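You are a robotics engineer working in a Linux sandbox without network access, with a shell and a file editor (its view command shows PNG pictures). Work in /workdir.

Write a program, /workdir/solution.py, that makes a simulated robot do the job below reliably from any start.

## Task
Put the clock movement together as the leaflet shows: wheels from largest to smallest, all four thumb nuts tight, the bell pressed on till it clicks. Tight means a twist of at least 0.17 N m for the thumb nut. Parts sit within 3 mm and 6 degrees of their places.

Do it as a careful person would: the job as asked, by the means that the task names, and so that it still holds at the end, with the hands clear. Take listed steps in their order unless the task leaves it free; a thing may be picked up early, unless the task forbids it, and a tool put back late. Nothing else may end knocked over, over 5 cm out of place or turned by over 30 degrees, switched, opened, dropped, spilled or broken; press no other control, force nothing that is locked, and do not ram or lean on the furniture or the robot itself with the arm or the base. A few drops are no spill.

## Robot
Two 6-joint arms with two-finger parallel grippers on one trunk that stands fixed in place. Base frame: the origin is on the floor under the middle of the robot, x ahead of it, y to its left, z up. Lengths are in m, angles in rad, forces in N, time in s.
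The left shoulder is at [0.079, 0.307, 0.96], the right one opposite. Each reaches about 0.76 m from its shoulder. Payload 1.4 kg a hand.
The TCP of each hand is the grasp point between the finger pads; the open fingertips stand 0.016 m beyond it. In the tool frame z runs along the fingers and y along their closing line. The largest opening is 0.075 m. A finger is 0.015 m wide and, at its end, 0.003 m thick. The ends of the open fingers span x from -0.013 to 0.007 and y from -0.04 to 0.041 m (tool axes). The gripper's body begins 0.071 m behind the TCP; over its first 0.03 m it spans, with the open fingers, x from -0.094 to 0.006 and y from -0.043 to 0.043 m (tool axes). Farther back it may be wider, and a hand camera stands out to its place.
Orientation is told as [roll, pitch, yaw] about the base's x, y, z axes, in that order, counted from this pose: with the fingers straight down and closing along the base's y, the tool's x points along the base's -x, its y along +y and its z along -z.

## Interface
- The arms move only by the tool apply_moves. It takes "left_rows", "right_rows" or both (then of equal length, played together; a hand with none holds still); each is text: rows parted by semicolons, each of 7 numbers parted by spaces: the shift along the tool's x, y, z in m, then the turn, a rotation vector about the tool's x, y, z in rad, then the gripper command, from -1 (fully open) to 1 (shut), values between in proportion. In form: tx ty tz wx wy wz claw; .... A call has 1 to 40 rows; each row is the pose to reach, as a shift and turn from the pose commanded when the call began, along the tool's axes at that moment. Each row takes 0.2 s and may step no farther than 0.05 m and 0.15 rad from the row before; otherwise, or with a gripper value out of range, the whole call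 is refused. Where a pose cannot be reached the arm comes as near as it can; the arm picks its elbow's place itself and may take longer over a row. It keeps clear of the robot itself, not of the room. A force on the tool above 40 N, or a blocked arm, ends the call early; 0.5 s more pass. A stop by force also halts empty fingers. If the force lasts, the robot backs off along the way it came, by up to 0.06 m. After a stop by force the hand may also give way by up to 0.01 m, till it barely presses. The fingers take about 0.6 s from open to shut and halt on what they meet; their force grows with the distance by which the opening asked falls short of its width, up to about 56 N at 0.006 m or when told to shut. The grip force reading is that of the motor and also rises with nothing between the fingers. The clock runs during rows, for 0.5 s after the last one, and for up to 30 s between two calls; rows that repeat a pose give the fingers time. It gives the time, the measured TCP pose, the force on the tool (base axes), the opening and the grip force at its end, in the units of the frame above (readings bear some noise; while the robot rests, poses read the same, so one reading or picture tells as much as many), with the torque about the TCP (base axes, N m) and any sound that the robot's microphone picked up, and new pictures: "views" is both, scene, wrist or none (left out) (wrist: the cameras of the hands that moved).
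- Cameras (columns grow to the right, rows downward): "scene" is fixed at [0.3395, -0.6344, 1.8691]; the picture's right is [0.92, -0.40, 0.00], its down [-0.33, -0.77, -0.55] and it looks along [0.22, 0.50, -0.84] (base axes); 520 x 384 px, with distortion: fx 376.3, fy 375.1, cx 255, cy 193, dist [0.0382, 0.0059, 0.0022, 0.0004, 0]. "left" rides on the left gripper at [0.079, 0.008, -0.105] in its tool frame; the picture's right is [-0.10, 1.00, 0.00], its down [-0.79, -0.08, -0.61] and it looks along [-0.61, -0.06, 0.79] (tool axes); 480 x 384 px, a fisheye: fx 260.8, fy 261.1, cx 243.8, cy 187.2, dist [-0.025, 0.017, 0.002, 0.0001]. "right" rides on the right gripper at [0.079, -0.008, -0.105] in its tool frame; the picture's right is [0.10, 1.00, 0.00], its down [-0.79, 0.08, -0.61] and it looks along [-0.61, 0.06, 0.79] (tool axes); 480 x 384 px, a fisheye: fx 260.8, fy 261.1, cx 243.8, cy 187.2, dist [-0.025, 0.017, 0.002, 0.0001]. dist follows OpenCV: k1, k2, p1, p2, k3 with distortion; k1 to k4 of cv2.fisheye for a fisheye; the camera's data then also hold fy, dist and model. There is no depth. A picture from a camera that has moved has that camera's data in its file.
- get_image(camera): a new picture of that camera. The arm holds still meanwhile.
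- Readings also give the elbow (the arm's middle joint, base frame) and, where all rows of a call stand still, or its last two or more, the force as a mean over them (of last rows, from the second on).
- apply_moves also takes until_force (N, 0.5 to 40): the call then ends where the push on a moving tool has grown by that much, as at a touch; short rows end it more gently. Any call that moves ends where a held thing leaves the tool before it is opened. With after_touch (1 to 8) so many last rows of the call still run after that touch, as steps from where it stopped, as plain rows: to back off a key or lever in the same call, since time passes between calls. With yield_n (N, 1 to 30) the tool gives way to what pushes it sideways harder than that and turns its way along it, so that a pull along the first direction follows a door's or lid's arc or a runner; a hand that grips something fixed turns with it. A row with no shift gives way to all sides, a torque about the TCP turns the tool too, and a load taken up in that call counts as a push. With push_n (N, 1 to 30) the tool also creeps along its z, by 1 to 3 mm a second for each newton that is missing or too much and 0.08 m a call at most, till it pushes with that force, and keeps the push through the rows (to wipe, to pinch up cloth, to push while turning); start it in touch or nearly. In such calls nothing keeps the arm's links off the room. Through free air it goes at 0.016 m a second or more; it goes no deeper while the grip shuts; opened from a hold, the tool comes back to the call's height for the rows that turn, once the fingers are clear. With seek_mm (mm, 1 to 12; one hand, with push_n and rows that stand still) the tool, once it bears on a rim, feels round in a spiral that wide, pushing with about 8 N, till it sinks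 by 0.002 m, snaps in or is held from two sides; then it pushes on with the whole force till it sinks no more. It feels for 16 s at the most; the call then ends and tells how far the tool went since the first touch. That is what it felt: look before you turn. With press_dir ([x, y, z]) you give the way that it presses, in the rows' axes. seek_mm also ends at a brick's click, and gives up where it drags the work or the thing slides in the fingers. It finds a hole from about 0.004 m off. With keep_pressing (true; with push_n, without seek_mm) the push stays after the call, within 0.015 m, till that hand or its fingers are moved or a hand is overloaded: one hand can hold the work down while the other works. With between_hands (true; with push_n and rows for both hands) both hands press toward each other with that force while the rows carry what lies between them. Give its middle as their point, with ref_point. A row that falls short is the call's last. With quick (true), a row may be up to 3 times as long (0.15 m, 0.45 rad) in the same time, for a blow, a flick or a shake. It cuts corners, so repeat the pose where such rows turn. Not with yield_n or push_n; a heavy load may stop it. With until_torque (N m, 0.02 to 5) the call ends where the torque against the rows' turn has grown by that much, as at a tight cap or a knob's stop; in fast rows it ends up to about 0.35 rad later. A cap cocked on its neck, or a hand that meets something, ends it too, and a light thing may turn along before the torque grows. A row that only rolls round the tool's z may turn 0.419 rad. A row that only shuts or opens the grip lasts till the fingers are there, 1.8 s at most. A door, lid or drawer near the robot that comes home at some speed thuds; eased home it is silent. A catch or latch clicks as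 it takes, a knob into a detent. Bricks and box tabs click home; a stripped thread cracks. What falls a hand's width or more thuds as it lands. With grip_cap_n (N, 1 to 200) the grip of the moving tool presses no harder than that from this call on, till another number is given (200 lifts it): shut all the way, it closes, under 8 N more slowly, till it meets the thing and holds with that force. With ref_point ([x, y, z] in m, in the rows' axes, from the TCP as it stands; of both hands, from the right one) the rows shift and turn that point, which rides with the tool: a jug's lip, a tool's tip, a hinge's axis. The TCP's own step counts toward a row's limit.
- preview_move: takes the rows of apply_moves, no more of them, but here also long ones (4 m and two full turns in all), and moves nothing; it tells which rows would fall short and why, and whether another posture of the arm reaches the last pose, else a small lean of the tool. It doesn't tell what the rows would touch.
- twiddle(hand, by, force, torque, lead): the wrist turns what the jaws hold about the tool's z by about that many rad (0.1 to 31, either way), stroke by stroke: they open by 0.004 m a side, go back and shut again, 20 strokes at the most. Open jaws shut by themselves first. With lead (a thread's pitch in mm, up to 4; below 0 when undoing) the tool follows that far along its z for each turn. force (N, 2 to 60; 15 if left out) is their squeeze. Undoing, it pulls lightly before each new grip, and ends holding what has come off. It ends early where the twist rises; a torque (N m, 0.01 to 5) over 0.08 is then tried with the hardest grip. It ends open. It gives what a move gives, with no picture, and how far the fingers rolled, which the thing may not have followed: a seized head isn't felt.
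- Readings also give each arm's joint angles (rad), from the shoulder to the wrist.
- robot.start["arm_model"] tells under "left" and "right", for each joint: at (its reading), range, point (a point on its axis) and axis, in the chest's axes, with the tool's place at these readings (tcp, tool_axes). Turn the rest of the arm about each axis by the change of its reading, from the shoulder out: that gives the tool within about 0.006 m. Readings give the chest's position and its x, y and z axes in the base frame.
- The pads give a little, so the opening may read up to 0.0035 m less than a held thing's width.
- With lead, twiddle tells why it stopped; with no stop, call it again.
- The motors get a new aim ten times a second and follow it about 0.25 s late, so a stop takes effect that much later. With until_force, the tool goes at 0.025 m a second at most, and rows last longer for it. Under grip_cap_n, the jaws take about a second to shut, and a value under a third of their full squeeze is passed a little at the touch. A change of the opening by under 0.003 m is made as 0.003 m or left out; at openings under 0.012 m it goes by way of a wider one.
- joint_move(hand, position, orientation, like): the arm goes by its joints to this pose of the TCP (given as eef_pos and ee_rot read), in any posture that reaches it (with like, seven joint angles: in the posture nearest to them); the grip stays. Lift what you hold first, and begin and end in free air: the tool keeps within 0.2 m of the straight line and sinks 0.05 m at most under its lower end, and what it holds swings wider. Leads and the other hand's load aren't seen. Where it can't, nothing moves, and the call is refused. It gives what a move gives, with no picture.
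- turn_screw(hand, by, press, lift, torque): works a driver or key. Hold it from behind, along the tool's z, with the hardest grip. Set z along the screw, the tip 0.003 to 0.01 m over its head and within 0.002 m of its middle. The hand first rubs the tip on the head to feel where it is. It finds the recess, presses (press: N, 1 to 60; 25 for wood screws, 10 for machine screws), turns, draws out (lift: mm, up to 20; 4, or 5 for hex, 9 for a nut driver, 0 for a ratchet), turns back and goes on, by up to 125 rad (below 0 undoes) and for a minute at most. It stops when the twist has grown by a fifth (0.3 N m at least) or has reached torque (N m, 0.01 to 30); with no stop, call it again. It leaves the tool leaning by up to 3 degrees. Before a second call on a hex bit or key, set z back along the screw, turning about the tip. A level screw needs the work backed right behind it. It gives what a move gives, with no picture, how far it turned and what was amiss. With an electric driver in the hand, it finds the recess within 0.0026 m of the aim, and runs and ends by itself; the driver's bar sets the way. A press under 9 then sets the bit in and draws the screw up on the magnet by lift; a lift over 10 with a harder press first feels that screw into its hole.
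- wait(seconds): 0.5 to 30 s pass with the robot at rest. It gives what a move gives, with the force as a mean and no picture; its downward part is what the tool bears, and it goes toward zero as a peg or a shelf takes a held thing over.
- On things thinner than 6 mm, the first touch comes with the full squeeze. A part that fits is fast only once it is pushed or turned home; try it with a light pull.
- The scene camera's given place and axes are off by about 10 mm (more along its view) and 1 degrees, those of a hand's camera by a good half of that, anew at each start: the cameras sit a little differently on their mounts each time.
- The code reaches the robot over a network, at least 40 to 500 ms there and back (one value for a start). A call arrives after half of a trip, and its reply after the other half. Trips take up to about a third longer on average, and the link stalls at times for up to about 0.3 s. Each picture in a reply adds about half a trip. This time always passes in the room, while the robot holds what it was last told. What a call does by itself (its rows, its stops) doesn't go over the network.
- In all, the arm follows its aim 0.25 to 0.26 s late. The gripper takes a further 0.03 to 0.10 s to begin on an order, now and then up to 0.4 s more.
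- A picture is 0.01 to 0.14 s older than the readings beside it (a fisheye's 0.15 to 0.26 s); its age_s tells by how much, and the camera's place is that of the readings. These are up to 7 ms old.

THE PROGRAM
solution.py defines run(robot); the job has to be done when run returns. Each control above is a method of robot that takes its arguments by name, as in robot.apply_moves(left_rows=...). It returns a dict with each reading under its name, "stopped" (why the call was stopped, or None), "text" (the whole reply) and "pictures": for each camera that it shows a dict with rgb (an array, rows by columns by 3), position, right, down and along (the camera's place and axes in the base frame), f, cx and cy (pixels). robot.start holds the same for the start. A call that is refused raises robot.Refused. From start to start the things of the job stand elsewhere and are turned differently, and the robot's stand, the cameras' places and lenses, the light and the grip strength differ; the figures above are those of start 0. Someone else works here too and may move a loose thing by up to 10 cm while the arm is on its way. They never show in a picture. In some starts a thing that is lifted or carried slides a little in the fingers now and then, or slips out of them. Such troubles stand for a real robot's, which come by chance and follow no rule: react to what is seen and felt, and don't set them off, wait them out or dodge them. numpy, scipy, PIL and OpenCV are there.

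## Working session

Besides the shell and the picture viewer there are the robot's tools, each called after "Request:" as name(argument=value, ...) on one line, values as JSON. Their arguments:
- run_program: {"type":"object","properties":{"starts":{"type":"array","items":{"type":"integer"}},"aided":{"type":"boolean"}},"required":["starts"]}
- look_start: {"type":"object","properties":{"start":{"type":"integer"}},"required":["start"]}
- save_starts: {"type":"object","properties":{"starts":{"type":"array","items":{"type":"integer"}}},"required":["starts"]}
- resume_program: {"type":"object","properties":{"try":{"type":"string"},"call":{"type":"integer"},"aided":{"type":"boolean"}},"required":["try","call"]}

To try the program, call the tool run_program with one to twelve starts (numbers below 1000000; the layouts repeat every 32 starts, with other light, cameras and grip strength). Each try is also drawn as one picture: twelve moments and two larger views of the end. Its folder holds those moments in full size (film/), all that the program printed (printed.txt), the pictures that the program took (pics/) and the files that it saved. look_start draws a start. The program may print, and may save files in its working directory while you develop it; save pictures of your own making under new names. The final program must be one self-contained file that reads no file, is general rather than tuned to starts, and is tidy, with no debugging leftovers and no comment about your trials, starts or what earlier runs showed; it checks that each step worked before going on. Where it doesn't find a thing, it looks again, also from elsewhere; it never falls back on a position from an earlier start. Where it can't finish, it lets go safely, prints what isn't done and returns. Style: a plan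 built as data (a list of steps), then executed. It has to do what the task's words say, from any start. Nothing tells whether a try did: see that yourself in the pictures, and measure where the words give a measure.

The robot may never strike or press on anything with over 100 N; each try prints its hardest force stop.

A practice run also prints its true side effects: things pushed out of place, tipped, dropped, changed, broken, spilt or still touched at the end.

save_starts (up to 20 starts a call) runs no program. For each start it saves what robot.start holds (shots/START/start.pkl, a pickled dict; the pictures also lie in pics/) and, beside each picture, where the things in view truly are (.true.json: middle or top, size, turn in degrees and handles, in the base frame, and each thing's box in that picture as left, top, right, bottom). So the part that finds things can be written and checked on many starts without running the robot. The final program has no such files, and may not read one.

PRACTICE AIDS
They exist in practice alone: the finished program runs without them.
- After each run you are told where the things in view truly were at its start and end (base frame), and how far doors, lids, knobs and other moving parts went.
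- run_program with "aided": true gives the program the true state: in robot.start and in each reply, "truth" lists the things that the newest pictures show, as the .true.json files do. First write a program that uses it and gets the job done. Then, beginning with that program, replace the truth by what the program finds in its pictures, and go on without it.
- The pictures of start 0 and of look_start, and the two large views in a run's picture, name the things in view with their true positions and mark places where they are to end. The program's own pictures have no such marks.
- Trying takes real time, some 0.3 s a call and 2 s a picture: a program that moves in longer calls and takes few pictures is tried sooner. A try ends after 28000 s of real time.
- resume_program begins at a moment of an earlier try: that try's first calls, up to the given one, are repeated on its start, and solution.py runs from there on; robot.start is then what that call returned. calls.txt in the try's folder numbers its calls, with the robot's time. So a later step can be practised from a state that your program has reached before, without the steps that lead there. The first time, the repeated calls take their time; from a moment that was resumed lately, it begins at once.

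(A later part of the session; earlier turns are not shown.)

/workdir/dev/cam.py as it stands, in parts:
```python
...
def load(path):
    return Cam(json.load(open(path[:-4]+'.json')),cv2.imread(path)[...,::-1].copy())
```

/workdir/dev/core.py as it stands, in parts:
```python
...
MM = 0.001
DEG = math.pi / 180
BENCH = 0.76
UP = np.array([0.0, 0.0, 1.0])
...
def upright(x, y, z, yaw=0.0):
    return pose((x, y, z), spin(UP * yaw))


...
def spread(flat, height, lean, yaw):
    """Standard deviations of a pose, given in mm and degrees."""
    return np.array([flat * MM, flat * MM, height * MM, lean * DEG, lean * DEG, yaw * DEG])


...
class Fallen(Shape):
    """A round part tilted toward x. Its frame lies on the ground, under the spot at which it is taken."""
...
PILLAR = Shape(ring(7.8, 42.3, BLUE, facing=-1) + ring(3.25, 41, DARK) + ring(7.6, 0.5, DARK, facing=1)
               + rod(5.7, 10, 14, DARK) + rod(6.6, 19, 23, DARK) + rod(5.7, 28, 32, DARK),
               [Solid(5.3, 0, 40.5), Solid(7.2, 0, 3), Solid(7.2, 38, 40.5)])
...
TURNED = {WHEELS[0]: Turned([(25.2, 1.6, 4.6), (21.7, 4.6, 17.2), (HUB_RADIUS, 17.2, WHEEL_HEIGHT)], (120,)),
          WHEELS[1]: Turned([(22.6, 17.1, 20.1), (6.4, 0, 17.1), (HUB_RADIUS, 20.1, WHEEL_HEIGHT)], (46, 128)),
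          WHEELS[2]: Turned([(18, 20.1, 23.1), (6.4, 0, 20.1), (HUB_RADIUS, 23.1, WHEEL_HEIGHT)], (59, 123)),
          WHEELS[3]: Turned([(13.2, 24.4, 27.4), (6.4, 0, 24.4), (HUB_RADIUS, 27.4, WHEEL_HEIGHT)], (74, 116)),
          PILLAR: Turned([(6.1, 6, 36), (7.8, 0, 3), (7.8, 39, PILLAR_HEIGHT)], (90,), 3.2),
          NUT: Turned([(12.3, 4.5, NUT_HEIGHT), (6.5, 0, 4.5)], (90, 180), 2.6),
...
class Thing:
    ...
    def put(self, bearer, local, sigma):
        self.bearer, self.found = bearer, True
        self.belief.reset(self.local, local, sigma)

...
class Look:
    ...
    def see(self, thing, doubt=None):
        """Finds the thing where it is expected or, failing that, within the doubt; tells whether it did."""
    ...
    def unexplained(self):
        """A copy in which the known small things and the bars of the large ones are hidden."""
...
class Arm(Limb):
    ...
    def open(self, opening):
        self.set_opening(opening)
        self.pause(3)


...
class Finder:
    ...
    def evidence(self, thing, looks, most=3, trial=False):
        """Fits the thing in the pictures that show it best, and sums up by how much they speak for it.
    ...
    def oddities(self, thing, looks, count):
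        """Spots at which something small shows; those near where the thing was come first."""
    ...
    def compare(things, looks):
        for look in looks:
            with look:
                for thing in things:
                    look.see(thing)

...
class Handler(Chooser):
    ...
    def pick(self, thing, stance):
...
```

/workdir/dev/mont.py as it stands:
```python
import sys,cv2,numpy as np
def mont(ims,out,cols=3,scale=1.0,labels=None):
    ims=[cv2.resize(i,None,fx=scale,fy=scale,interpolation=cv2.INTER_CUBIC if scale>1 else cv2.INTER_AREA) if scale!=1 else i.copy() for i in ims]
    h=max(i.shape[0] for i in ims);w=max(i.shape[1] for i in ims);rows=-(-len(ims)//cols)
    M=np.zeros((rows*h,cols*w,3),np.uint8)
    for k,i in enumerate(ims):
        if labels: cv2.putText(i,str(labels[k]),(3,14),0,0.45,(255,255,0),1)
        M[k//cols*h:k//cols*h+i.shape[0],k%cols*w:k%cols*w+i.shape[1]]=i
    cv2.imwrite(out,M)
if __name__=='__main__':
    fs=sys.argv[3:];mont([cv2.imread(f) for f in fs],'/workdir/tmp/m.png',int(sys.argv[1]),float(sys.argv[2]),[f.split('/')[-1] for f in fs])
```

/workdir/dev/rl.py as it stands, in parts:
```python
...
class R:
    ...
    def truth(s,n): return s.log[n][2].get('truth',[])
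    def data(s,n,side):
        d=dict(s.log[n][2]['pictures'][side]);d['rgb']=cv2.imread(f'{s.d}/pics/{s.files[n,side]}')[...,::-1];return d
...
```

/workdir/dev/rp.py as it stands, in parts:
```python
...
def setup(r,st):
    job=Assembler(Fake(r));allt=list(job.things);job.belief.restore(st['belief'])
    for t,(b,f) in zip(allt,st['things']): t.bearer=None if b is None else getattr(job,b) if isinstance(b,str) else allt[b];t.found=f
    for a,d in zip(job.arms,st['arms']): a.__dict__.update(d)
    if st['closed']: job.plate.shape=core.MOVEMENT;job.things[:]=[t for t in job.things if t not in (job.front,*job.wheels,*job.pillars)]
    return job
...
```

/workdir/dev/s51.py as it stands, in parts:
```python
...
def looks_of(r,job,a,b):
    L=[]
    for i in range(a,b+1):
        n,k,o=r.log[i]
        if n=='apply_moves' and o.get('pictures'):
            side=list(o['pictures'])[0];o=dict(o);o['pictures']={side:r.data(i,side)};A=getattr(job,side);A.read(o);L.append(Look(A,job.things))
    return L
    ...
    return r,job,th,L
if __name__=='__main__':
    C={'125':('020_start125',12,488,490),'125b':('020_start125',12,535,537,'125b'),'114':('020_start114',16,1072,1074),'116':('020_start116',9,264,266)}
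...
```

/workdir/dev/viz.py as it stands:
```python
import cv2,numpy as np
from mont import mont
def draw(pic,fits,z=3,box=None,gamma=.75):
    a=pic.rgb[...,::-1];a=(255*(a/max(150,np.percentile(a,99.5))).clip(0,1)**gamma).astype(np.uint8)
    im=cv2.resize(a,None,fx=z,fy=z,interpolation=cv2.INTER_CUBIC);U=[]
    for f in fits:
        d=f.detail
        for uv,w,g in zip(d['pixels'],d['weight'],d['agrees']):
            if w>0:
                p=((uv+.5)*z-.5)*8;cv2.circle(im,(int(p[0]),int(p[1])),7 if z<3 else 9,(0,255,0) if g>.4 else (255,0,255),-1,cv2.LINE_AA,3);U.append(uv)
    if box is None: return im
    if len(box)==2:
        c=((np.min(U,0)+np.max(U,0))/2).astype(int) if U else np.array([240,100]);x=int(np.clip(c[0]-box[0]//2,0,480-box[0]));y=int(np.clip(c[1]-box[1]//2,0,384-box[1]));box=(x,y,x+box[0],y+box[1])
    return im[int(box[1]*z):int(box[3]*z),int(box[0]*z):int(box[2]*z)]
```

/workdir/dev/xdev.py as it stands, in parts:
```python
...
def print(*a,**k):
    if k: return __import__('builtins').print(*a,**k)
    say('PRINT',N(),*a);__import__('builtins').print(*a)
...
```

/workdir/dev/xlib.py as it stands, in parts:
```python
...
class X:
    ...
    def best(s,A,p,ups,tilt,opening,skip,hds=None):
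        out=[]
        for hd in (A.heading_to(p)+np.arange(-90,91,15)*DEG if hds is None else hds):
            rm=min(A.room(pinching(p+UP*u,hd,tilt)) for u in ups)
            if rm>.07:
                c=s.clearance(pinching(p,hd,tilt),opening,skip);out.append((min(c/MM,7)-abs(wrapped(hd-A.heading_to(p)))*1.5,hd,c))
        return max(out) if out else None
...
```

```bash
cd /workdir/runs; for s in 1 9 14 22; do echo == $s; grep -v "    look\|stock" 021_start$s/log.txt | cut -c1-200 | head -48; done
```

```text
== 1
VARIANT 0
STEP 0 0 t0 real0 find the parts
STEP 2 20 t54 real165 upset thumb nut
  TIP 20 est [ 321.7 -280.5  760. ] tilt 0 yaw -0 true [ 339. -278.  767.] tilt 0
  PICK 20 thumb nut right t45 take-61 give-76 c-65.5 [ 321.7 -280.5  760. ]
   centre 27 [-0.  -0.2  0.5]
  picked 30 open 22.3 pinch [-0.8 -0.2 10.9] true [309. -39.  41.] tilt 2 yaw -81.0 est [311.1 -35.2  43.5]
  SETDOWN 30 [ 372.5 -362.2  760. ]
   SINK 38 -0.6 F [-1.1  0.2  3.6]
  tipped 41 est [ 375.  -363.1  760. ] tilt 85 yaw -77 true [ 393. -357.  772.] tilt 90
  LOOKFOR 41 thumb nut
  fallen? 44 3 True est [ 377.4 -362.1  759.8] tilt 90 yaw -73
  FOUND 44 est [ 377.4 -362.1  759.8] tilt 90 yaw -73 true [ 393. -357.  772.] tilt 90
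  TIP 44 est [ 377.4 -362.1  759.8] tilt 90 yaw -73 true [ 393. -357.  772.] tilt 90
  PICK 44 thumb nut right t40 take-73 give-76 c-154.1 [ 377.4 -362.1  759.8]
   centre 48 [-0.4 -0.2  0.4]
  picked 51 open 22.3 pinch [-1.1  0.1 11.2] true [385.  16.  34.] tilt 90 yaw -165.0 est [384.   17.3  37.9]
  SETDOWN 51 [ 373.1 -360.1  760. ]
   SINK 58 2.3 F [-0.6  0.2  5. ]
  tipped 61 est [ 376.2 -362.8  760. ] tilt 168 yaw -75 true [ 395. -357.  767.] tilt 180
STEP 3 61 t200 real351 right thumb nut
  LOOKFOR 61 thumb nut
  fallen? 64 3 True est [ 377.  -361.4  759.7] tilt 180 yaw -4
  FOUND 64 est [ 377.  -361.4  759.7] tilt 180 yaw -4 true [ 395. -357.  767.] tilt 180
  ROLL 64 est [ 377.  -361.4  759.7] tilt 180 yaw -4 true [ 395. -357.  767.] tilt 180
  PICK 64 thumb nut right t-40 take-76 give54 c116.6 [ 377.  -361.4  759.7]
   centre 68 [ 0.1 -0.3  1.4]
  picked 71 open 22.3 pinch [-1.2 -0.9 12.1] true [384.  25.  33.] tilt 180 yaw 129.0 est [382.4  26.   36.2]
  SETDOWN 71 [ 373.1 -360.1  760. ]
   SINK 78 -0.2 F [-1.1  0.1  3.3]
  rolled 81 est [ 374.4 -358.5  760. ] tilt 93 yaw 55 true [ 390. -358.  772.] tilt 90
  LOOKFOR 81 thumb nut
  fallen? 84 3 True est [ 373.9 -359.4  759.7] tilt 90 yaw 59
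  FOUND 84 est [ 373.9 -359.4  759.7] tilt 90 yaw 59 true [ 390. -358.  772.] tilt 90
  ROLL 84 est [ 373.9 -359.4  759.7] tilt 90 yaw 59 true [ 390. -358.  772.] tilt 90
  PICK 84 thumb nut right t-35 take59 give54 c24.2 [ 373.9 -359.4  759.7]
   centre 88 [-1.  -0.1  0.6]
  picked 91 open 22.3 pinch [-2.2 -0.  11.9] true [386.  16.  30.] tilt 91 yaw -35.0 est [382.6  18.9  35.1]
  SETDOWN 91 [ 373.1 -360.3  760. ]
   SINK 98 -0.3 F [-1.1  0.4  3.1]
  rolled 101 est [ 370.6 -365.6  759.7] tilt 10 yaw 53 true [ 389. -362.  767.] tilt 0
  LOOKFOR 101 thumb nut
  fallen? 104 3 True est [ 371.9 -367.   759.7] tilt 0 yaw 0
  FOUND 104 est [ 371.9 -367.   759.7] tilt 0 yaw 0 true [ 389. -362.  767.] tilt 0
  STOOD 104 thumb nut est [ 371.9 -367.   759.7] tilt 0 yaw 0 true [ 389. -362.  767.] tilt 0
STEP 4 104 t335 real573 upset pillar
  PICK 104 pillar left t8 take13 give13 c1.2 [375.8 370.6 767.2]
   centre 112 [ 0.3  0.9 -0.4]
== 9
VARIANT 2
STEP 0 0 t0 real0 find the parts
STEP 2 20 t53 real163 upset bell
  TIP 20 est [ 464.5 -342.9  760.1] tilt 0 yaw -0 true [ 479. -339.  774.] tilt 0
  PICK 20 bell right t45 take-6 give-69 c-62.9 [ 464.5 -342.9  760.1]
   centre 30 [0.3 0.9 1. ]
  picked 33 open 40.5 pinch [ 0.1  0.4 12. ] true [-269. -346.   32.] tilt 2 yaw -69.0 est [-267.7 -344.5   32.9]
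  SETDOWN 33 [ 448.5 -327.9  760. ]
   SINK 40 5.1 F [ 1.7 -1.5  3.5]
  tipped 43 est [ 437.2 -322.6  760. ] tilt 85 yaw -70 true [ 452. -340.  772.] tilt 125
  LOOKFOR 43 bell
  fallen? 46 3 True est [ 432.7 -333.6  758.9] tilt 125 yaw -58
  FOUND 46 est [ 432.7 -333.6  758.9] tilt 125 yaw -58 true [ 452. -340.  772.] tilt 125
STEP 3 46 t150 real281 right bell
  ROLL 46 est [ 432.7 -333.6  758.9] tilt 125 yaw -58 true [ 452. -340.  772.] tilt 125
  PICK 46 bell right t-20 take-58 give62 c73.8 [ 432.7 -333.6  758.9]
PRINT 51 Trouble with "right bell": the bell is not where it was
  LOOKFOR 55 bell
  fallen? 58 3 True est [ 418.5 -339.6  758.9] tilt 125 yaw -64
  FOUND 58 est [ 418.5 -339.6  758.9] tilt 125 yaw -64 true [ 436. -346.  772.] tilt 127
  ROLL 58 est [ 418.5 -339.6  758.9] tilt 125 yaw -64 true [ 436. -346.  772.] tilt 127
  PICK 58 bell right t-40 take-64 give64 c58.5 [ 418.5 -339.6  758.9]
   centre 90 [2.5 0.9 2.2]
  picked 93 open 41.1 pinch [-2.4  0.7 11.1] true [-297. -347.    4.] tilt 125 yaw -171.0 est [-295.4 -338.2   21.6]
  SETDOWN 93 [ 462.9 -309.6  760. ]
   SINK 102 80.9 F [ 1.1 -0.2 -0.8]
  !! 104 apply_moves None thud, thud
  !! 105 apply_moves stopped in row 6 (right hand): the force on the tool passed its limit at 40 N (the readings are from after the stop); the commanded pose is now the measured one None
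PRINT 105 Trouble with "right bell": the right arm was stopped (stopped in row 6 (right hand): the force on the tool passed its limit at 40 N (the readings are from after the stop); the commanded pose
  ROLL 109 est [ 308.9 -242.   760. ] tilt 43 yaw 99 true [  21. -316.   13.] tilt 127
  PICK 109 bell left t30 take-81 give-89 c8.0 [ 308.9 -242.   760. ]
PRINT 116 Trouble with "right bell": the bell is not where it was
STEP 10 116 t347 real525 take the hands clear
PRINT 121 Not done: right bell; upset middle wheel; right middle wheel; upset small wheel; right small wheel; upset thumb nut; right thumb nut
END 121 t359 real535
== 14
VARIANT 1
STEP 0 0 t0 real0 find the parts
STEP 2 20 t53 real160 upset pillar
  PICK 20 pillar left t8 take-4 give-4 c1.2 [528.8 264.8 767.5]
   centre 28 [0.3 0.2 1.2]
  picked 31 open 14.3 pinch [-1.4 -0.3 13.2] true [-351.   43.   37.] tilt 2 yaw -100.0 est [-349.8   42.8   36.3]
  !! 33 apply_moves None thud
  DROPPED 35
STEP 3 35 t130 real234 right pillar
  LOOKFOR 35 pillar
  fallen? 38 3 False est [440.1 342.  760. ] tilt 0 yaw -30
  fallen? 38 3 False est [526.1 337.7 760. ] tilt 0 yaw -30
  fallen? 51 15 False est [433.9 386.8 760. ] tilt 0 yaw -30
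  fallen? 51 15 False est [473.4 346.7 760. ] tilt 0 yaw -30
  fallen? 65 27 False est [497.  367.6 760. ] tilt 0 yaw -30
  fallen? 65 27 False est [452.6 369.5 760. ] tilt 0 yaw -30
  fallen? 79 39 False est [478.5 376.6 760. ] tilt 0 yaw -30
  fallen? 79 39 False est [468.2 348.1 760. ] tilt 0 yaw -30
PRINT 79 Trouble with "right pillar": the pillar was not found
  LOOKFOR 83 pillar
  fallen? 87 3 False est [520.2 342.1 760. ] tilt 0 yaw -30
  fallen? 87 3 False est [410.2 398.1 760. ] tilt 0 yaw -30
  fallen? 100 15 False est [388.2 368.  760. ] tilt 0 yaw -30
  fallen? 100 15 False est [474.  250.1 760. ] tilt 0 yaw -30
  fallen? 114 27 False est [475.9 355.8 760. ] tilt 0 yaw -30
  fallen? 114 27 False est [417.7 367.7 760. ] tilt 0 yaw -30
  fallen? 128 39 False est [431.6 407.4 760. ] tilt 0 yaw -30
  fallen? 128 39 False est [379.4 375.1 760. ] tilt 0 yaw -30
PRINT 128 Trouble with "right pillar": the pillar was not found
  LOOKFOR 132 pillar
  fallen? 136 3 False est [437.4 227.1 760. ] tilt 0 yaw -30
  fallen? 136 3 False est [447.4 343.1 760. ] tilt 0 yaw -30
  fallen? 149 15 False est [423.4 389.1 760. ] tilt 0 yaw -30
  fallen? 149 15 False est [427.4 409.1 760. ] tilt 0 yaw -30
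  fallen? 163 27 False est [445.3 345.  760. ] tilt 0 yaw -30
  fallen? 163 27 False est [447.2 366.9 760. ] tilt 0 yaw -30
  fallen? 177 39 False est [447.2 342.7 760. ] tilt 0 yaw -30
  fallen? 177 39 False est [447.2 366.6 760. ] tilt 0 yaw -30
PRINT 177 Trouble with "right pillar": the pillar was not found
STEP 10 177 t864 real1631 take the hands clear
PRINT 182 Not done: right pillar; upset bell; right bell; upset middle wheel; right middle wheel; upset spring barrel; right spring barrel
END 182 t901 real1660
== 22
VARIANT 1
STEP 0 0 t0 real0 find the parts
STEP 2 20 t52 real160 upset pillar
  PICK 20 pillar left t8 take16 give16 c1.2 [455.6 411.7 767.8]
   centre 28 [-0.9 -0.7  0.4]
  picked 31 open 13.5 pinch [-2.6 -0.  12. ] true [-350.   -4.   41.] tilt 2 yaw -93.0 est [-348.4   -3.9   38.4]
  !! 33 apply_moves None thud
  DROPPED 35
STEP 3 35 t121 real230 right pillar
  LOOKFOR 35 pillar
  fallen? 38 3 False est [472.6 163.5 760. ] tilt 0 yaw -30
  fallen? 38 3 False est [436.6 163.3 760. ] tilt 0 yaw -30
  fallen? 51 15 False est [436.5 -10.3 790.4] tilt 0 yaw -30
  fallen? 51 15 False est [454.6  -0.4 790.2] tilt 0 yaw -30
  fallen? 65 27 False est [576.2  76.1 762.3] tilt 0 yaw -30
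  fallen? 65 27 False est [424.1 128.  789.8] tilt 0 yaw -30
  fallen? 79 39 False est [501.9 125.2 789.7] tilt 0 yaw -30
  fallen? 79 39 False est [442.  123.3 789.6] tilt 0 yaw -30
PRINT 79 Trouble with "right pillar": the pillar was not found
  LOOKFOR 83 pillar
  fallen? 87 3 False est [452.  101.3 789.6] tilt 0 yaw -30
  fallen? 87 3 False est [414.  143.3 760. ] tilt 0 yaw -30
  fallen? 100 15 False est [518.   -4.7 789.6] tilt 0 yaw -30
  fallen? 100 15 False est [393.9 167.4 760. ] tilt 0 yaw -30
  fallen? 114 27 False est [519.8  -6.9 789.4] tilt 0 yaw -30
  fallen? 114 27 False est [589.8 -52.9 761.6] tilt 0 yaw -30
  fallen? 128 39 False est [629.7   4.8 761.6] tilt 0 yaw -30
  fallen? 128 39 False est [591.8 -55.2 761.5] tilt 0 yaw -30
PRINT 128 Trouble with "right pillar": the pillar was not found
  LOOKFOR 132 pillar
  fallen? 135 3 False est [631.8   8.8 761.5] tilt 0 yaw -30
  fallen? 135 3 False est [599.8  18.9 760. ] tilt 0 yaw -30
  fallen? 149 15 False est [591.8 -55.2 761.5] tilt 0 yaw -30
  fallen? 149 15 False est [523.7 140.8 782.5] tilt 0 yaw -30
  fallen? 163 27 False est [435.7 -11.4 789.1] tilt 0 yaw -30
  fallen? 163 27 False est [577.7  72.6 761.4] tilt 0 yaw -30
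  fallen? 177 39 False est [595.7  12.5 761.4] tilt 0 yaw -30
  fallen? 177 39 False est [655.7  66.5 761.4] tilt 0 yaw -30
PRINT 177 Trouble with "right pillar": the pillar was not found
STEP 10 177 t835 real1727 take the hands clear
PRINT 182 Not done: right pillar; upset bell; right bell; upset middle wheel; right middle wheel; upset spring barrel; right spring barrel
END 182 t872 real1755
```

```bash
cd /workdir/dev; cat s43.py | head -20; sed -n '/^STEP 3 46/,/^PRINT 105/p' ../runs/021_start9/log.txt | cut -c1-170 | head -50; python - <<'E'
from s33 import *
ims=[]
for nm,ns in (('021_start14',(36,37,38)),('021_start22',(36,37,38))):
    r=R(nm);ims+=[r.data(i,list(r.log[i][2]['pictures'])[0])['rgb'][...,::-1] for i in ns]
mont(ims,'../tmp/m.png',3)
E
```

```text
from rl import *
import sys
def J(o,side):
    ax=Rotation.from_euler('xyz',o[side+'_ee_rot']).as_matrix()@DOWN
    return joints_for(side,pose(o[side+'_eef_pos'],ax))[0]
def main(nm,a,b):
    r=R(nm);print('==',nm)
    for n in range(a,b+1):
        name,k,o=r.log[n]
        if name!='apply_moves': print(n,name);continue
        s='left' if 'left_rows' in k else 'right';l=r.looks.get(n)
        extra=''
        if l:
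            P=l['things'][3][1];pin=carried(l['tool'],PINCH);extra='pinch in plate %s tilt %.0f'%(carried(inverse(P),pin)/MM,math.acos(-l['tool'][2,2])/DEG)
        print(n,len(k[s+'_rows'].split(';')),np.array(o[s+'_eef_pos'])/MM,'J',(J(o,s)/DEG).round(),'F',o[s+'_contact_force'],'op %.0f'%(o[s+'_opening']/MM),extra,[kk+':'+str(v)[:60] for kk,v in o.items() if 'leant' in kk or kk in('stopped',) and v])
a=sys.argv[1:]
for i in range(0,len(a),3): main('020_start'+a[i],int(a[i+1]),int(a[i+2]))
STEP 3 46 t150 real281 right bell
  ROLL 46 est [ 432.7 -333.6  758.9] tilt 125 yaw -58 true [ 452. -340.  772.] tilt 125
  PICK 46 bell right t-20 take-58 give62 c73.8 [ 432.7 -333.6  758.9]
    look 47 r fpp:63 prr:62 bb:72 tnn:49 tnn:55 play [ 0.6  0.5 -0.4] 
    look 48 r fpp:59 prr:68 bb:67 tnn:57 play [-0.2 -1.8  1.3] 
    look 49 r fpp:70 bb:38- tnn:69 play [-0.8 -1.1  0.5] 
    look 50 r fpp:68 bb:33- tnn:68 play [-0.5 -0.8  0.2] 
PRINT 51 Trouble with "right bell": the bell is not where it was
  LOOKFOR 55 bell
  fallen? 58 3 True est [ 418.5 -339.6  758.9] tilt 125 yaw -64
  FOUND 58 est [ 418.5 -339.6  758.9] tilt 125 yaw -64 true [ 436. -346.  772.] tilt 127
  ROLL 58 est [ 418.5 -339.6  758.9] tilt 125 yaw -64 true [ 436. -346.  772.] tilt 127
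  PICK 58 bell right t-40 take-64 give64 c58.5 [ 418.5 -339.6  758.9]
    look 59 r fpp:70 prr:63 bb:64 tnn:72 tnn:44 play [-0.4  0.5 -0.9] 
    look 60 r fpp:73 prr:78 bb:61 tnn:54 play [-0.3 -1.   0.8] 
    look 61 r fpp:70 prr:61- bb:58 tnn:77 play [-0.7 -0.4  0.6] 
    look 62 r fpp:67 bb:56 play [-0.3 -1.1  0.6] 
    look 69 r fpp:69 bb:62 play [-0.5 -0.1  0.4] 
    look 76 r fpp:76 bb:63 play [-0.3  0.1  0.6] 
    look 83 r bb:61 play [0.3 0.3 0.5] 
    look 90 r bb:57 play [0.4 0.7 0.3] 
   centre 90 [2.5 0.9 2.2]
    look 91 r bb:66 play [ 0.  0. -0.] true [-300. -343.  -17.] tilt 127 yaw -171.0 est [-299.7 -334.9   -0.8]
    look 93 r fpp:78 tnn:74 bb:69 play [-1.1 -0.5 -0.2] true [-297. -347.    4.] tilt 125 yaw -171.0 est [-295.4 -338.2   21.6]
  picked 93 open 41.1 pinch [-2.4  0.7 11.1] true [-297. -347.    4.] tilt 125 yaw -171.0 est [-295.4 -338.2   21.6]
  SETDOWN 93 [ 462.9 -309.6  760. ]
    look 95 r fpp:57 prr:66 tnn:72 bb:72 play [-0.7 -0.  -0.3] true [-313. -213.   55.] tilt 125 yaw -169.0 est [-310.1 -187.5   88.1]
    look 97 r fpp:52 bb:62 play [0.1 0.1 0.4] true [-381. -338.   60.] tilt 75 yaw 19.0 est [-390.1 -353.9   78.4]
   SINK 102 80.9 F [ 1.1 -0.2 -0.8]
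  !! 104 apply_moves None thud, thud
  !! 105 apply_moves stopped in row 6 (right hand): the force on the tool passed its limit at 40 N (the readings are from after the stop); the commanded pose is now the m
PRINT 105 Trouble with "right bell": the right arm was stopped (stopped in row 6 (right hand): the force on the tool passed its limit at 40 N (the readings are from after
```

View /workdir/tmp/m.png

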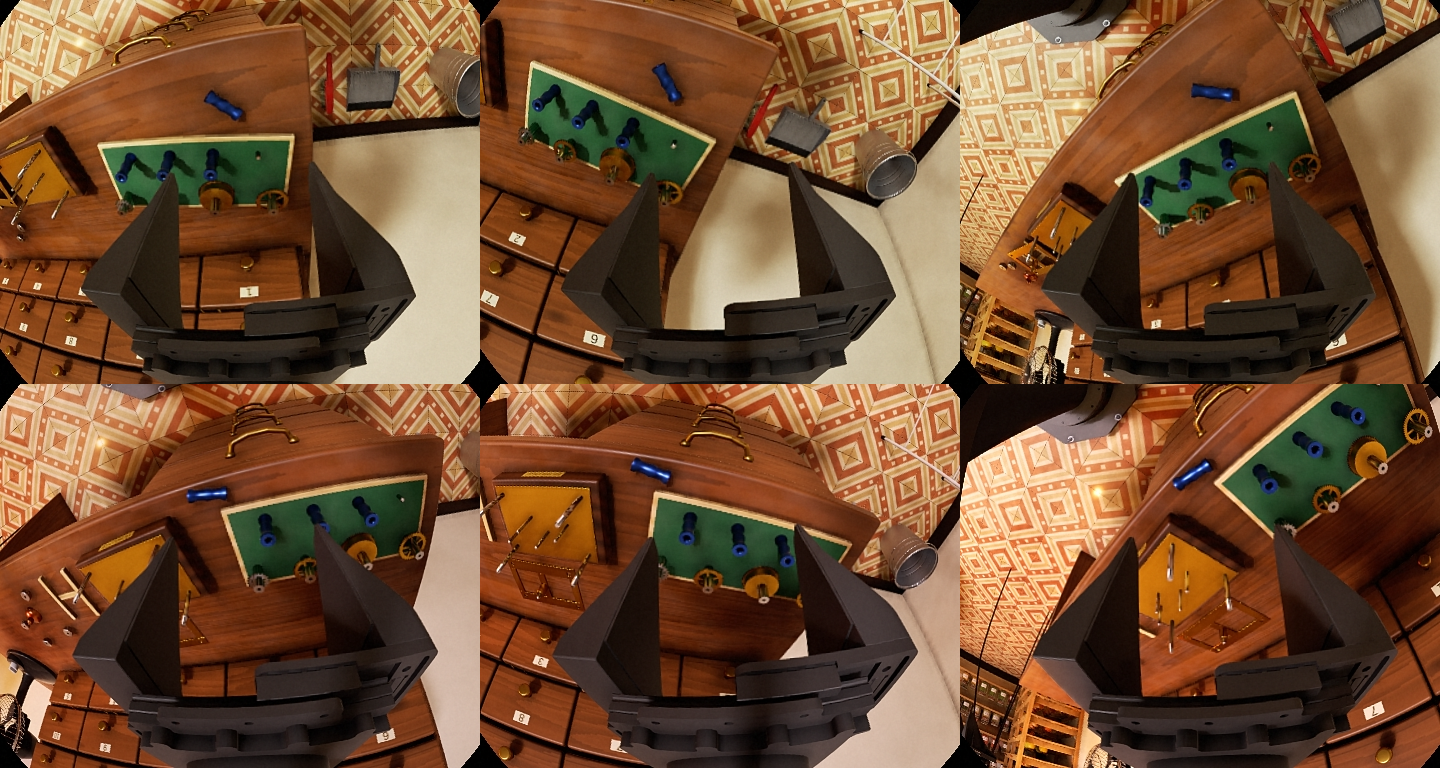

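```bash
cd /workdir/dev; sed -i "s/main('020_start'+a\[i\]/main(a[i]/" s43.py; python s43.py 021_start9 47 50 021_start9 59 69 021_start9 90 105 | cut -c1-230; cat > s53.py <<'E'
from s51 import *
def prep(run,k,a,b,pick):
    r=R(run);st=[s for j,s in r.states if j==k][0];job=setup(r,st);th=pick(job);th.found=False;th.dropped=True
    L=looks_of(r,job,a,b);job.compare([o for o in job.things if o is not job.chest],L);return r,job,th,L
if __name__=='__main__':
  ims=[]
  for run in '021_start14','021_start22':
    r,job,th,L=prep(run,3,36,38,lambda j:j.pillars[0]);t=min((t for t in r.truth(37) if 'pillar' in t['name']),key=lambda t:t['centre'][2]);print(t['centre'],t['yaw'],th.place)
    U=[l.unexplained() for l in L];print([ (s[:2]/MM).round() for s in job.oddities(th,U,10)])
    off=job.pillars[1].place-min((np.array(x['centre']) for x in r.truth(37)),key=lambda c:np.linalg.norm(c-job.pillars[1].place-UP*.02))
    th.shape=Fallen(TURNED[PILLAR],90*DEG);best=[]
    for yaw in range(0,180,30):
        th.put(None,upright(t['centre'][0]+off[0],t['centre'][1]+off[1],BENCH,yaw*DEG),spread(5,1,3,9));best.append((job.evidence(th,U,1,True),yaw))
    print(np.round(best,2),th.place/MM);th.put(None,upright(*th.place,max(best)[1]*DEG),spread(5,1,3,9))
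    for lk in U:
        with lk: lk.see(th);f=lk.fits[th];print(f.score,f.shown);ims.append(draw(lk.picture,[f],6,(70,60)))
  mont(ims,'../tmp/m.png',3)
E
python s53.py
```

```text
== 021_start9
47 9 [ 403.2 -338.1  922.7] J [-15.  30.  82.  74. -10.  31.] F [-2.4, -0.6, -0.8] op 63 pinch in plate [-318.8 -317.6  159.7] tilt 13 []
48 15 [ 410.1 -348.7  810.6] J [-17.  42.  90.  56. -11.  29.] F [-0.8, -0.1, -0.1] op 63 pinch in plate [-316.8 -331.8   43.3] tilt 16 []
49 11 [ 435.3 -332.8  789.9] J [-14.  52.  78.  62. -13.  35.] F [-0.7, 0.8, -0.6] op 63 pinch in plate [-288.  -327.2   23.4] tilt 20 []
50 1 [ 435.4 -333.   789.9] J [-14.  52.  78.  62. -13.  35.] F [-0.8, -0.4, -1.4] op 63 pinch in plate [-288.  -327.4   23.4] tilt 20 []
== 021_start9
59 12 [ 418.7 -353.3  917.3] J [-19.  43.  66.  85. -17.  25.] F [-0.6, 0.6, -0.1] op 63 pinch in plate [-309.2 -338.7  158.5] tilt 24 []
60 15 [ 419.3 -366.9  808.1] J [-21.  56.  71.  73. -18.  24.] F [1.1, 1.1, 0.0] op 63 pinch in plate [-314.4 -353.    45.3] tilt 29 []
61 13 [ 427.1 -351.4  790.3] J [-22.  67.  60.  81. -25.  30.] F [-1.2, 0.7, 0.1] op 63 pinch in plate [-299.1 -341.    27.8] tilt 39 []
62 10 [ 427.3 -350.9  779.1] J [-22.  69.  60.  80. -25.  30.] F [-0.2, 0.4, 1.0] op 63 pinch in plate [-299.7 -340.6   15.9] tilt 40 []
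63 7 [ 424.7 -346.2  782.4] J [-22.  69.  59.  81. -26.  30.] F [-0.3, 0.9, 0.4] op 63  []
64 7 [ 422.9 -344.8  781.1] J [-22.  70.  59.  82. -26.  31.] F [1.9, -0.3, -0.4] op 63  []
65 7 [ 422.7 -345.   779.7] J [-22.  70.  59.  82. -26.  32.] F [0.1, 0.4, 2.0] op 63  []
66 7 [ 422.9 -344.6  780.6] J [-22.  70.  59.  82. -26.  32.] F [0.0, 0.4, 1.1] op 63  []
67 7 [ 422.7 -344.7  781.1] J [-22.  70.  59.  83. -26.  33.] F [-0.8, 0.3, 0.4] op 63  []
68 7 [ 423.1 -344.2  781.5] J [-22.  70.  59.  82. -26.  33.] F [1.0, -1.5, 0.7] op 63  []
69 1 [ 423.1 -344.2  781.5] J [-22.  70.  59.  82. -26.  33.] F [1.3, -1.0, 1.2] op 63 pinch in plate [-300.1 -333.3   18.5] tilt 43 []
== 021_start9
90 1 [ 427.5 -345.   782.6] J [-22.  70.  58.  83. -25.  39.] F [0.8, -0.1, 5.0] op 63 pinch in plate [-295.5 -335.    19.3] tilt 42 []
91 5 [ 426.3 -345.   781.7] J [-22.  70.  58.  83. -25.  39.] F [0.5, 0.9, 4.5] op 41 pinch in plate [-297.4 -335.1   18.6] tilt 43 []
92 6 [ 430.8 -345.3  802.1] J [-22.  66.  60.  84. -25.  40.] F [-1.5, 0.6, -1.6] op 41  []
93 1 [ 431.3 -344.2  805.3] J [-22.  66.  60.  84. -25.  41.] F [2.1, -0.9, -1.0] op 41 pinch in plate [-293.5 -337.7   41.2] tilt 41 []
94 28 [ 427.7 -342.7  848.9] J [-22.  57.  65.  84. -25.  41.] F [1.4, -1.2, -1.6] op 41  []
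95 16 [ 366.9 -222.3  856.1] J [ -7.  38.  98.  66. -30.  55.] F [-0.5, 0.0, -1.0] op 41 pinch in plate [-310.3 -202.8   91.1] tilt 40 []
96 40 [ 358.4 -384.2  848.6] J [ -9.  38.  89.  80.  -3. -99.] F [-0.1, 0.3, -0.8] op 41  []
97 11 [ 365.9 -381.2  855.4] J [  -8.   35.   91.   79.   -2. -106.] F [0.4, -0.9, -0.2] op 41 pinch in plate [-382.  -348.1   90.3] tilt 29 []
98 40 [ 337.7 -269.2  855.1] J [  7.  30. 100.  72. -14. -77.] F [1.7, -1.3, -1.6] op 41  []
99 11 [ 334.9 -241.9  854.6] J [ 11.  29. 100.  70. -16. -70.] F [1.6, 0.1, -1.5] op 41  []
100 3 [ 334.5 -239.7  854.6] J [ 11.  29. 100.  70. -16. -70.] F [1.8, -1.4, -0.6] op 41  []
101 3 [ 334.8 -237.4  854.7] J [ 11.  29. 100.  69. -17. -69.] F [2.6, -0.3, -0.7] op 41  []
102 3 [ 334.7 -234.3  854.6] J [ 12.  29. 100.  69. -17. -68.] F [1.1, -0.2, -0.8] op 41  []
103 22 [ 373.7 -291.9  773.4] J [ -7.  52.  87.  69. -29. -73.] F [-5.7, 3.2, 24.2] op 41  []
104 3 [ 370.9 -289.9  776.6] J [ -7.  51.  87.  70. -29. -73.] F [-2.9, 4.4, 24.3] op 51  []
105 27 [ 393.  -285.6  783.4] J [ -7.  65.  66.  84. -31. -48.] F [5.0, -1.8, 3.4] op 52  ['stopped:stopped in row 6 (right hand): the force on the tool passed ']
[0.455, 0.249, 0.767] -47.0 [0.5 0.3 0.8]
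[array([476., 254.]), array([442., 226.]), array([526., 338.]), array([504., 340.]), array([480., 346.]), array([526., 266.]), array([414., 364.]), array([412., 386.]), array([460., 344.]), array([440., 342.])]
[[  0.3   0. ]
 [  0.6  30. ]
 [  0.6  60. ]
 [  0.3  90. ]
 [  0.3 120. ]
 [  0.2 150. ]] [457.2 237.1 760. ]
0.5725287089203885 0.6869650115914608
0.6004364588259472 0.6786733527530575
0.5811814817945385 0.6772385909465767
[0.396, 0.2, 0.767] -13.0 [0.4 0.2 0.8]
[array([405., 213.]), array([395., 171.]), array([421., 135.]), array([529., 145.]), array([513., 131.]), array([535., 125.]), array([437., 163.]), array([389., 487.]), array([539., 105.]), array([473., 163.])]
[[  0.4   0. ]
 [  0.4  30. ]
 [  0.6  60. ]
 [  0.6  90. ]
 [  0.3 120. ]
 [  0.4 150. ]] [403.4 191.3 760. ]
0.5836904490646119 0.6799475547111921
0.5900773049140293 0.6804075109290143
0.6089574258487869 0.6894243430797408
```

View /workdir/tmp/m.png

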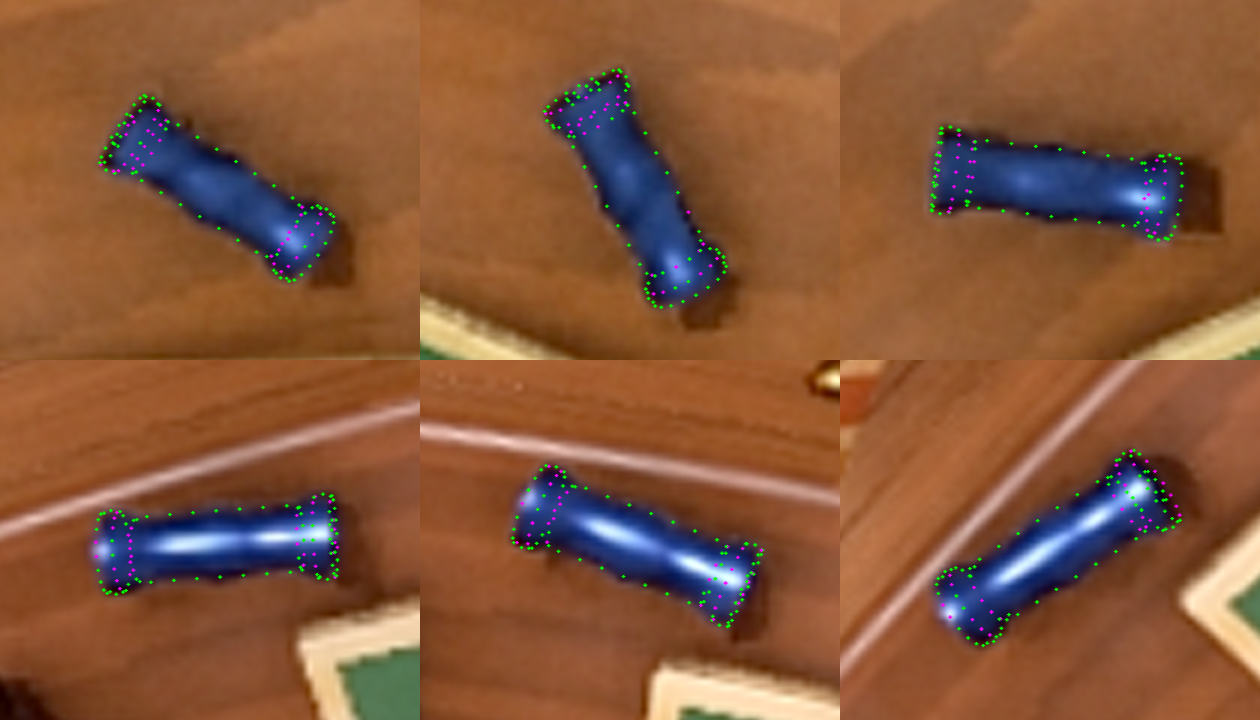

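```bash
cd /workdir/dev; python - <<'E'
import pickle,glob,numpy as np
S=[];D=[]
for f in sorted(glob.glob('../runs/020*/looks.pkl')):
    L,st=pickle.load(open(f,'rb'))
    for k,s in st:
        for a in s['arms']: S.append(abs(a['sag']));D.append(abs(a['aim']-a['joints']))
np.set_printoptions(precision=3,suppress=True)
print(np.max(S,0),np.percentile(D,95,0),np.max(D,0))
E
python - <<'E'
from rl import *
import core
# reconstruct |aim - joints| after settles (calls ending in a 9-row tremor) is not stored; look at sag via rows instead
r=R('021_start9')
for n in range(30,47):
    name,k,o=r.log[n]
    if name=='apply_moves': print(n,len(k['right_rows'].split(';')),np.array(o['right_joint angles']).round(2),{a:b for a,b in o.items() if a not in ('truth','pictures') and not a.startswith(('left','right','chest')) and b and a!='time'})
E
```

```text
[0.006 0.031 0.082 0.007 0.004 0.003] [0.012 0.019 0.03  0.019 0.009 0.014] [0.017 0.031 0.082 0.036 0.013 0.021]
30 1 [-0.1  0.4  0.   2.4 -0.6  1.6 -0.1] {}
31 5 [-0.1  0.4  0.   2.4 -0.6  1.6 -0.1] {}
32 5 [-0.1  0.3  0.   2.4 -0.4  1.6 -0.1] {}
33 2 [-0.1  0.3  0.   2.4 -0.4  1.6 -0.1] {}
34 20 [-0.4  0.8  0.   1.1  1.5  1.1  0.5] {}
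35 15 [-0.4  1.   0.   1.2  1.2  1.1  0.5] {}
36 11 [-0.3  1.2  0.   1.   1.4  1.1  0.6] {}
37 7 [-0.3  1.2  0.   1.   1.4  1.1  0.6] {}
38 3 [-0.3  1.2  0.   1.   1.4  1.1  0.6] {}
39 3 [-0.3  1.2  0.   1.   1.4  1.1  0.6] {}
40 3 [-0.3  1.2  0.   1.   1.4  1.1  0.6] {}
41 2 [-0.3  1.2  0.   1.   1.4  1.1  0.6] {}
42 3 [-0.3  1.2  0.   1.   1.4  1.1  0.6] {}
43 8 [-0.4  0.9  0.   1.3  1.3  1.1  0.6] {}
44 19 [-0.1  0.1  0.   2.   0.9  1.6 -0.2] {}
45 9 [ 0.1  0.1  0.   2.   0.9  1.6 -0.6] {}
46 14 [-0.2  0.1  0.   1.9  0.9  1.6  0.2] {}
```

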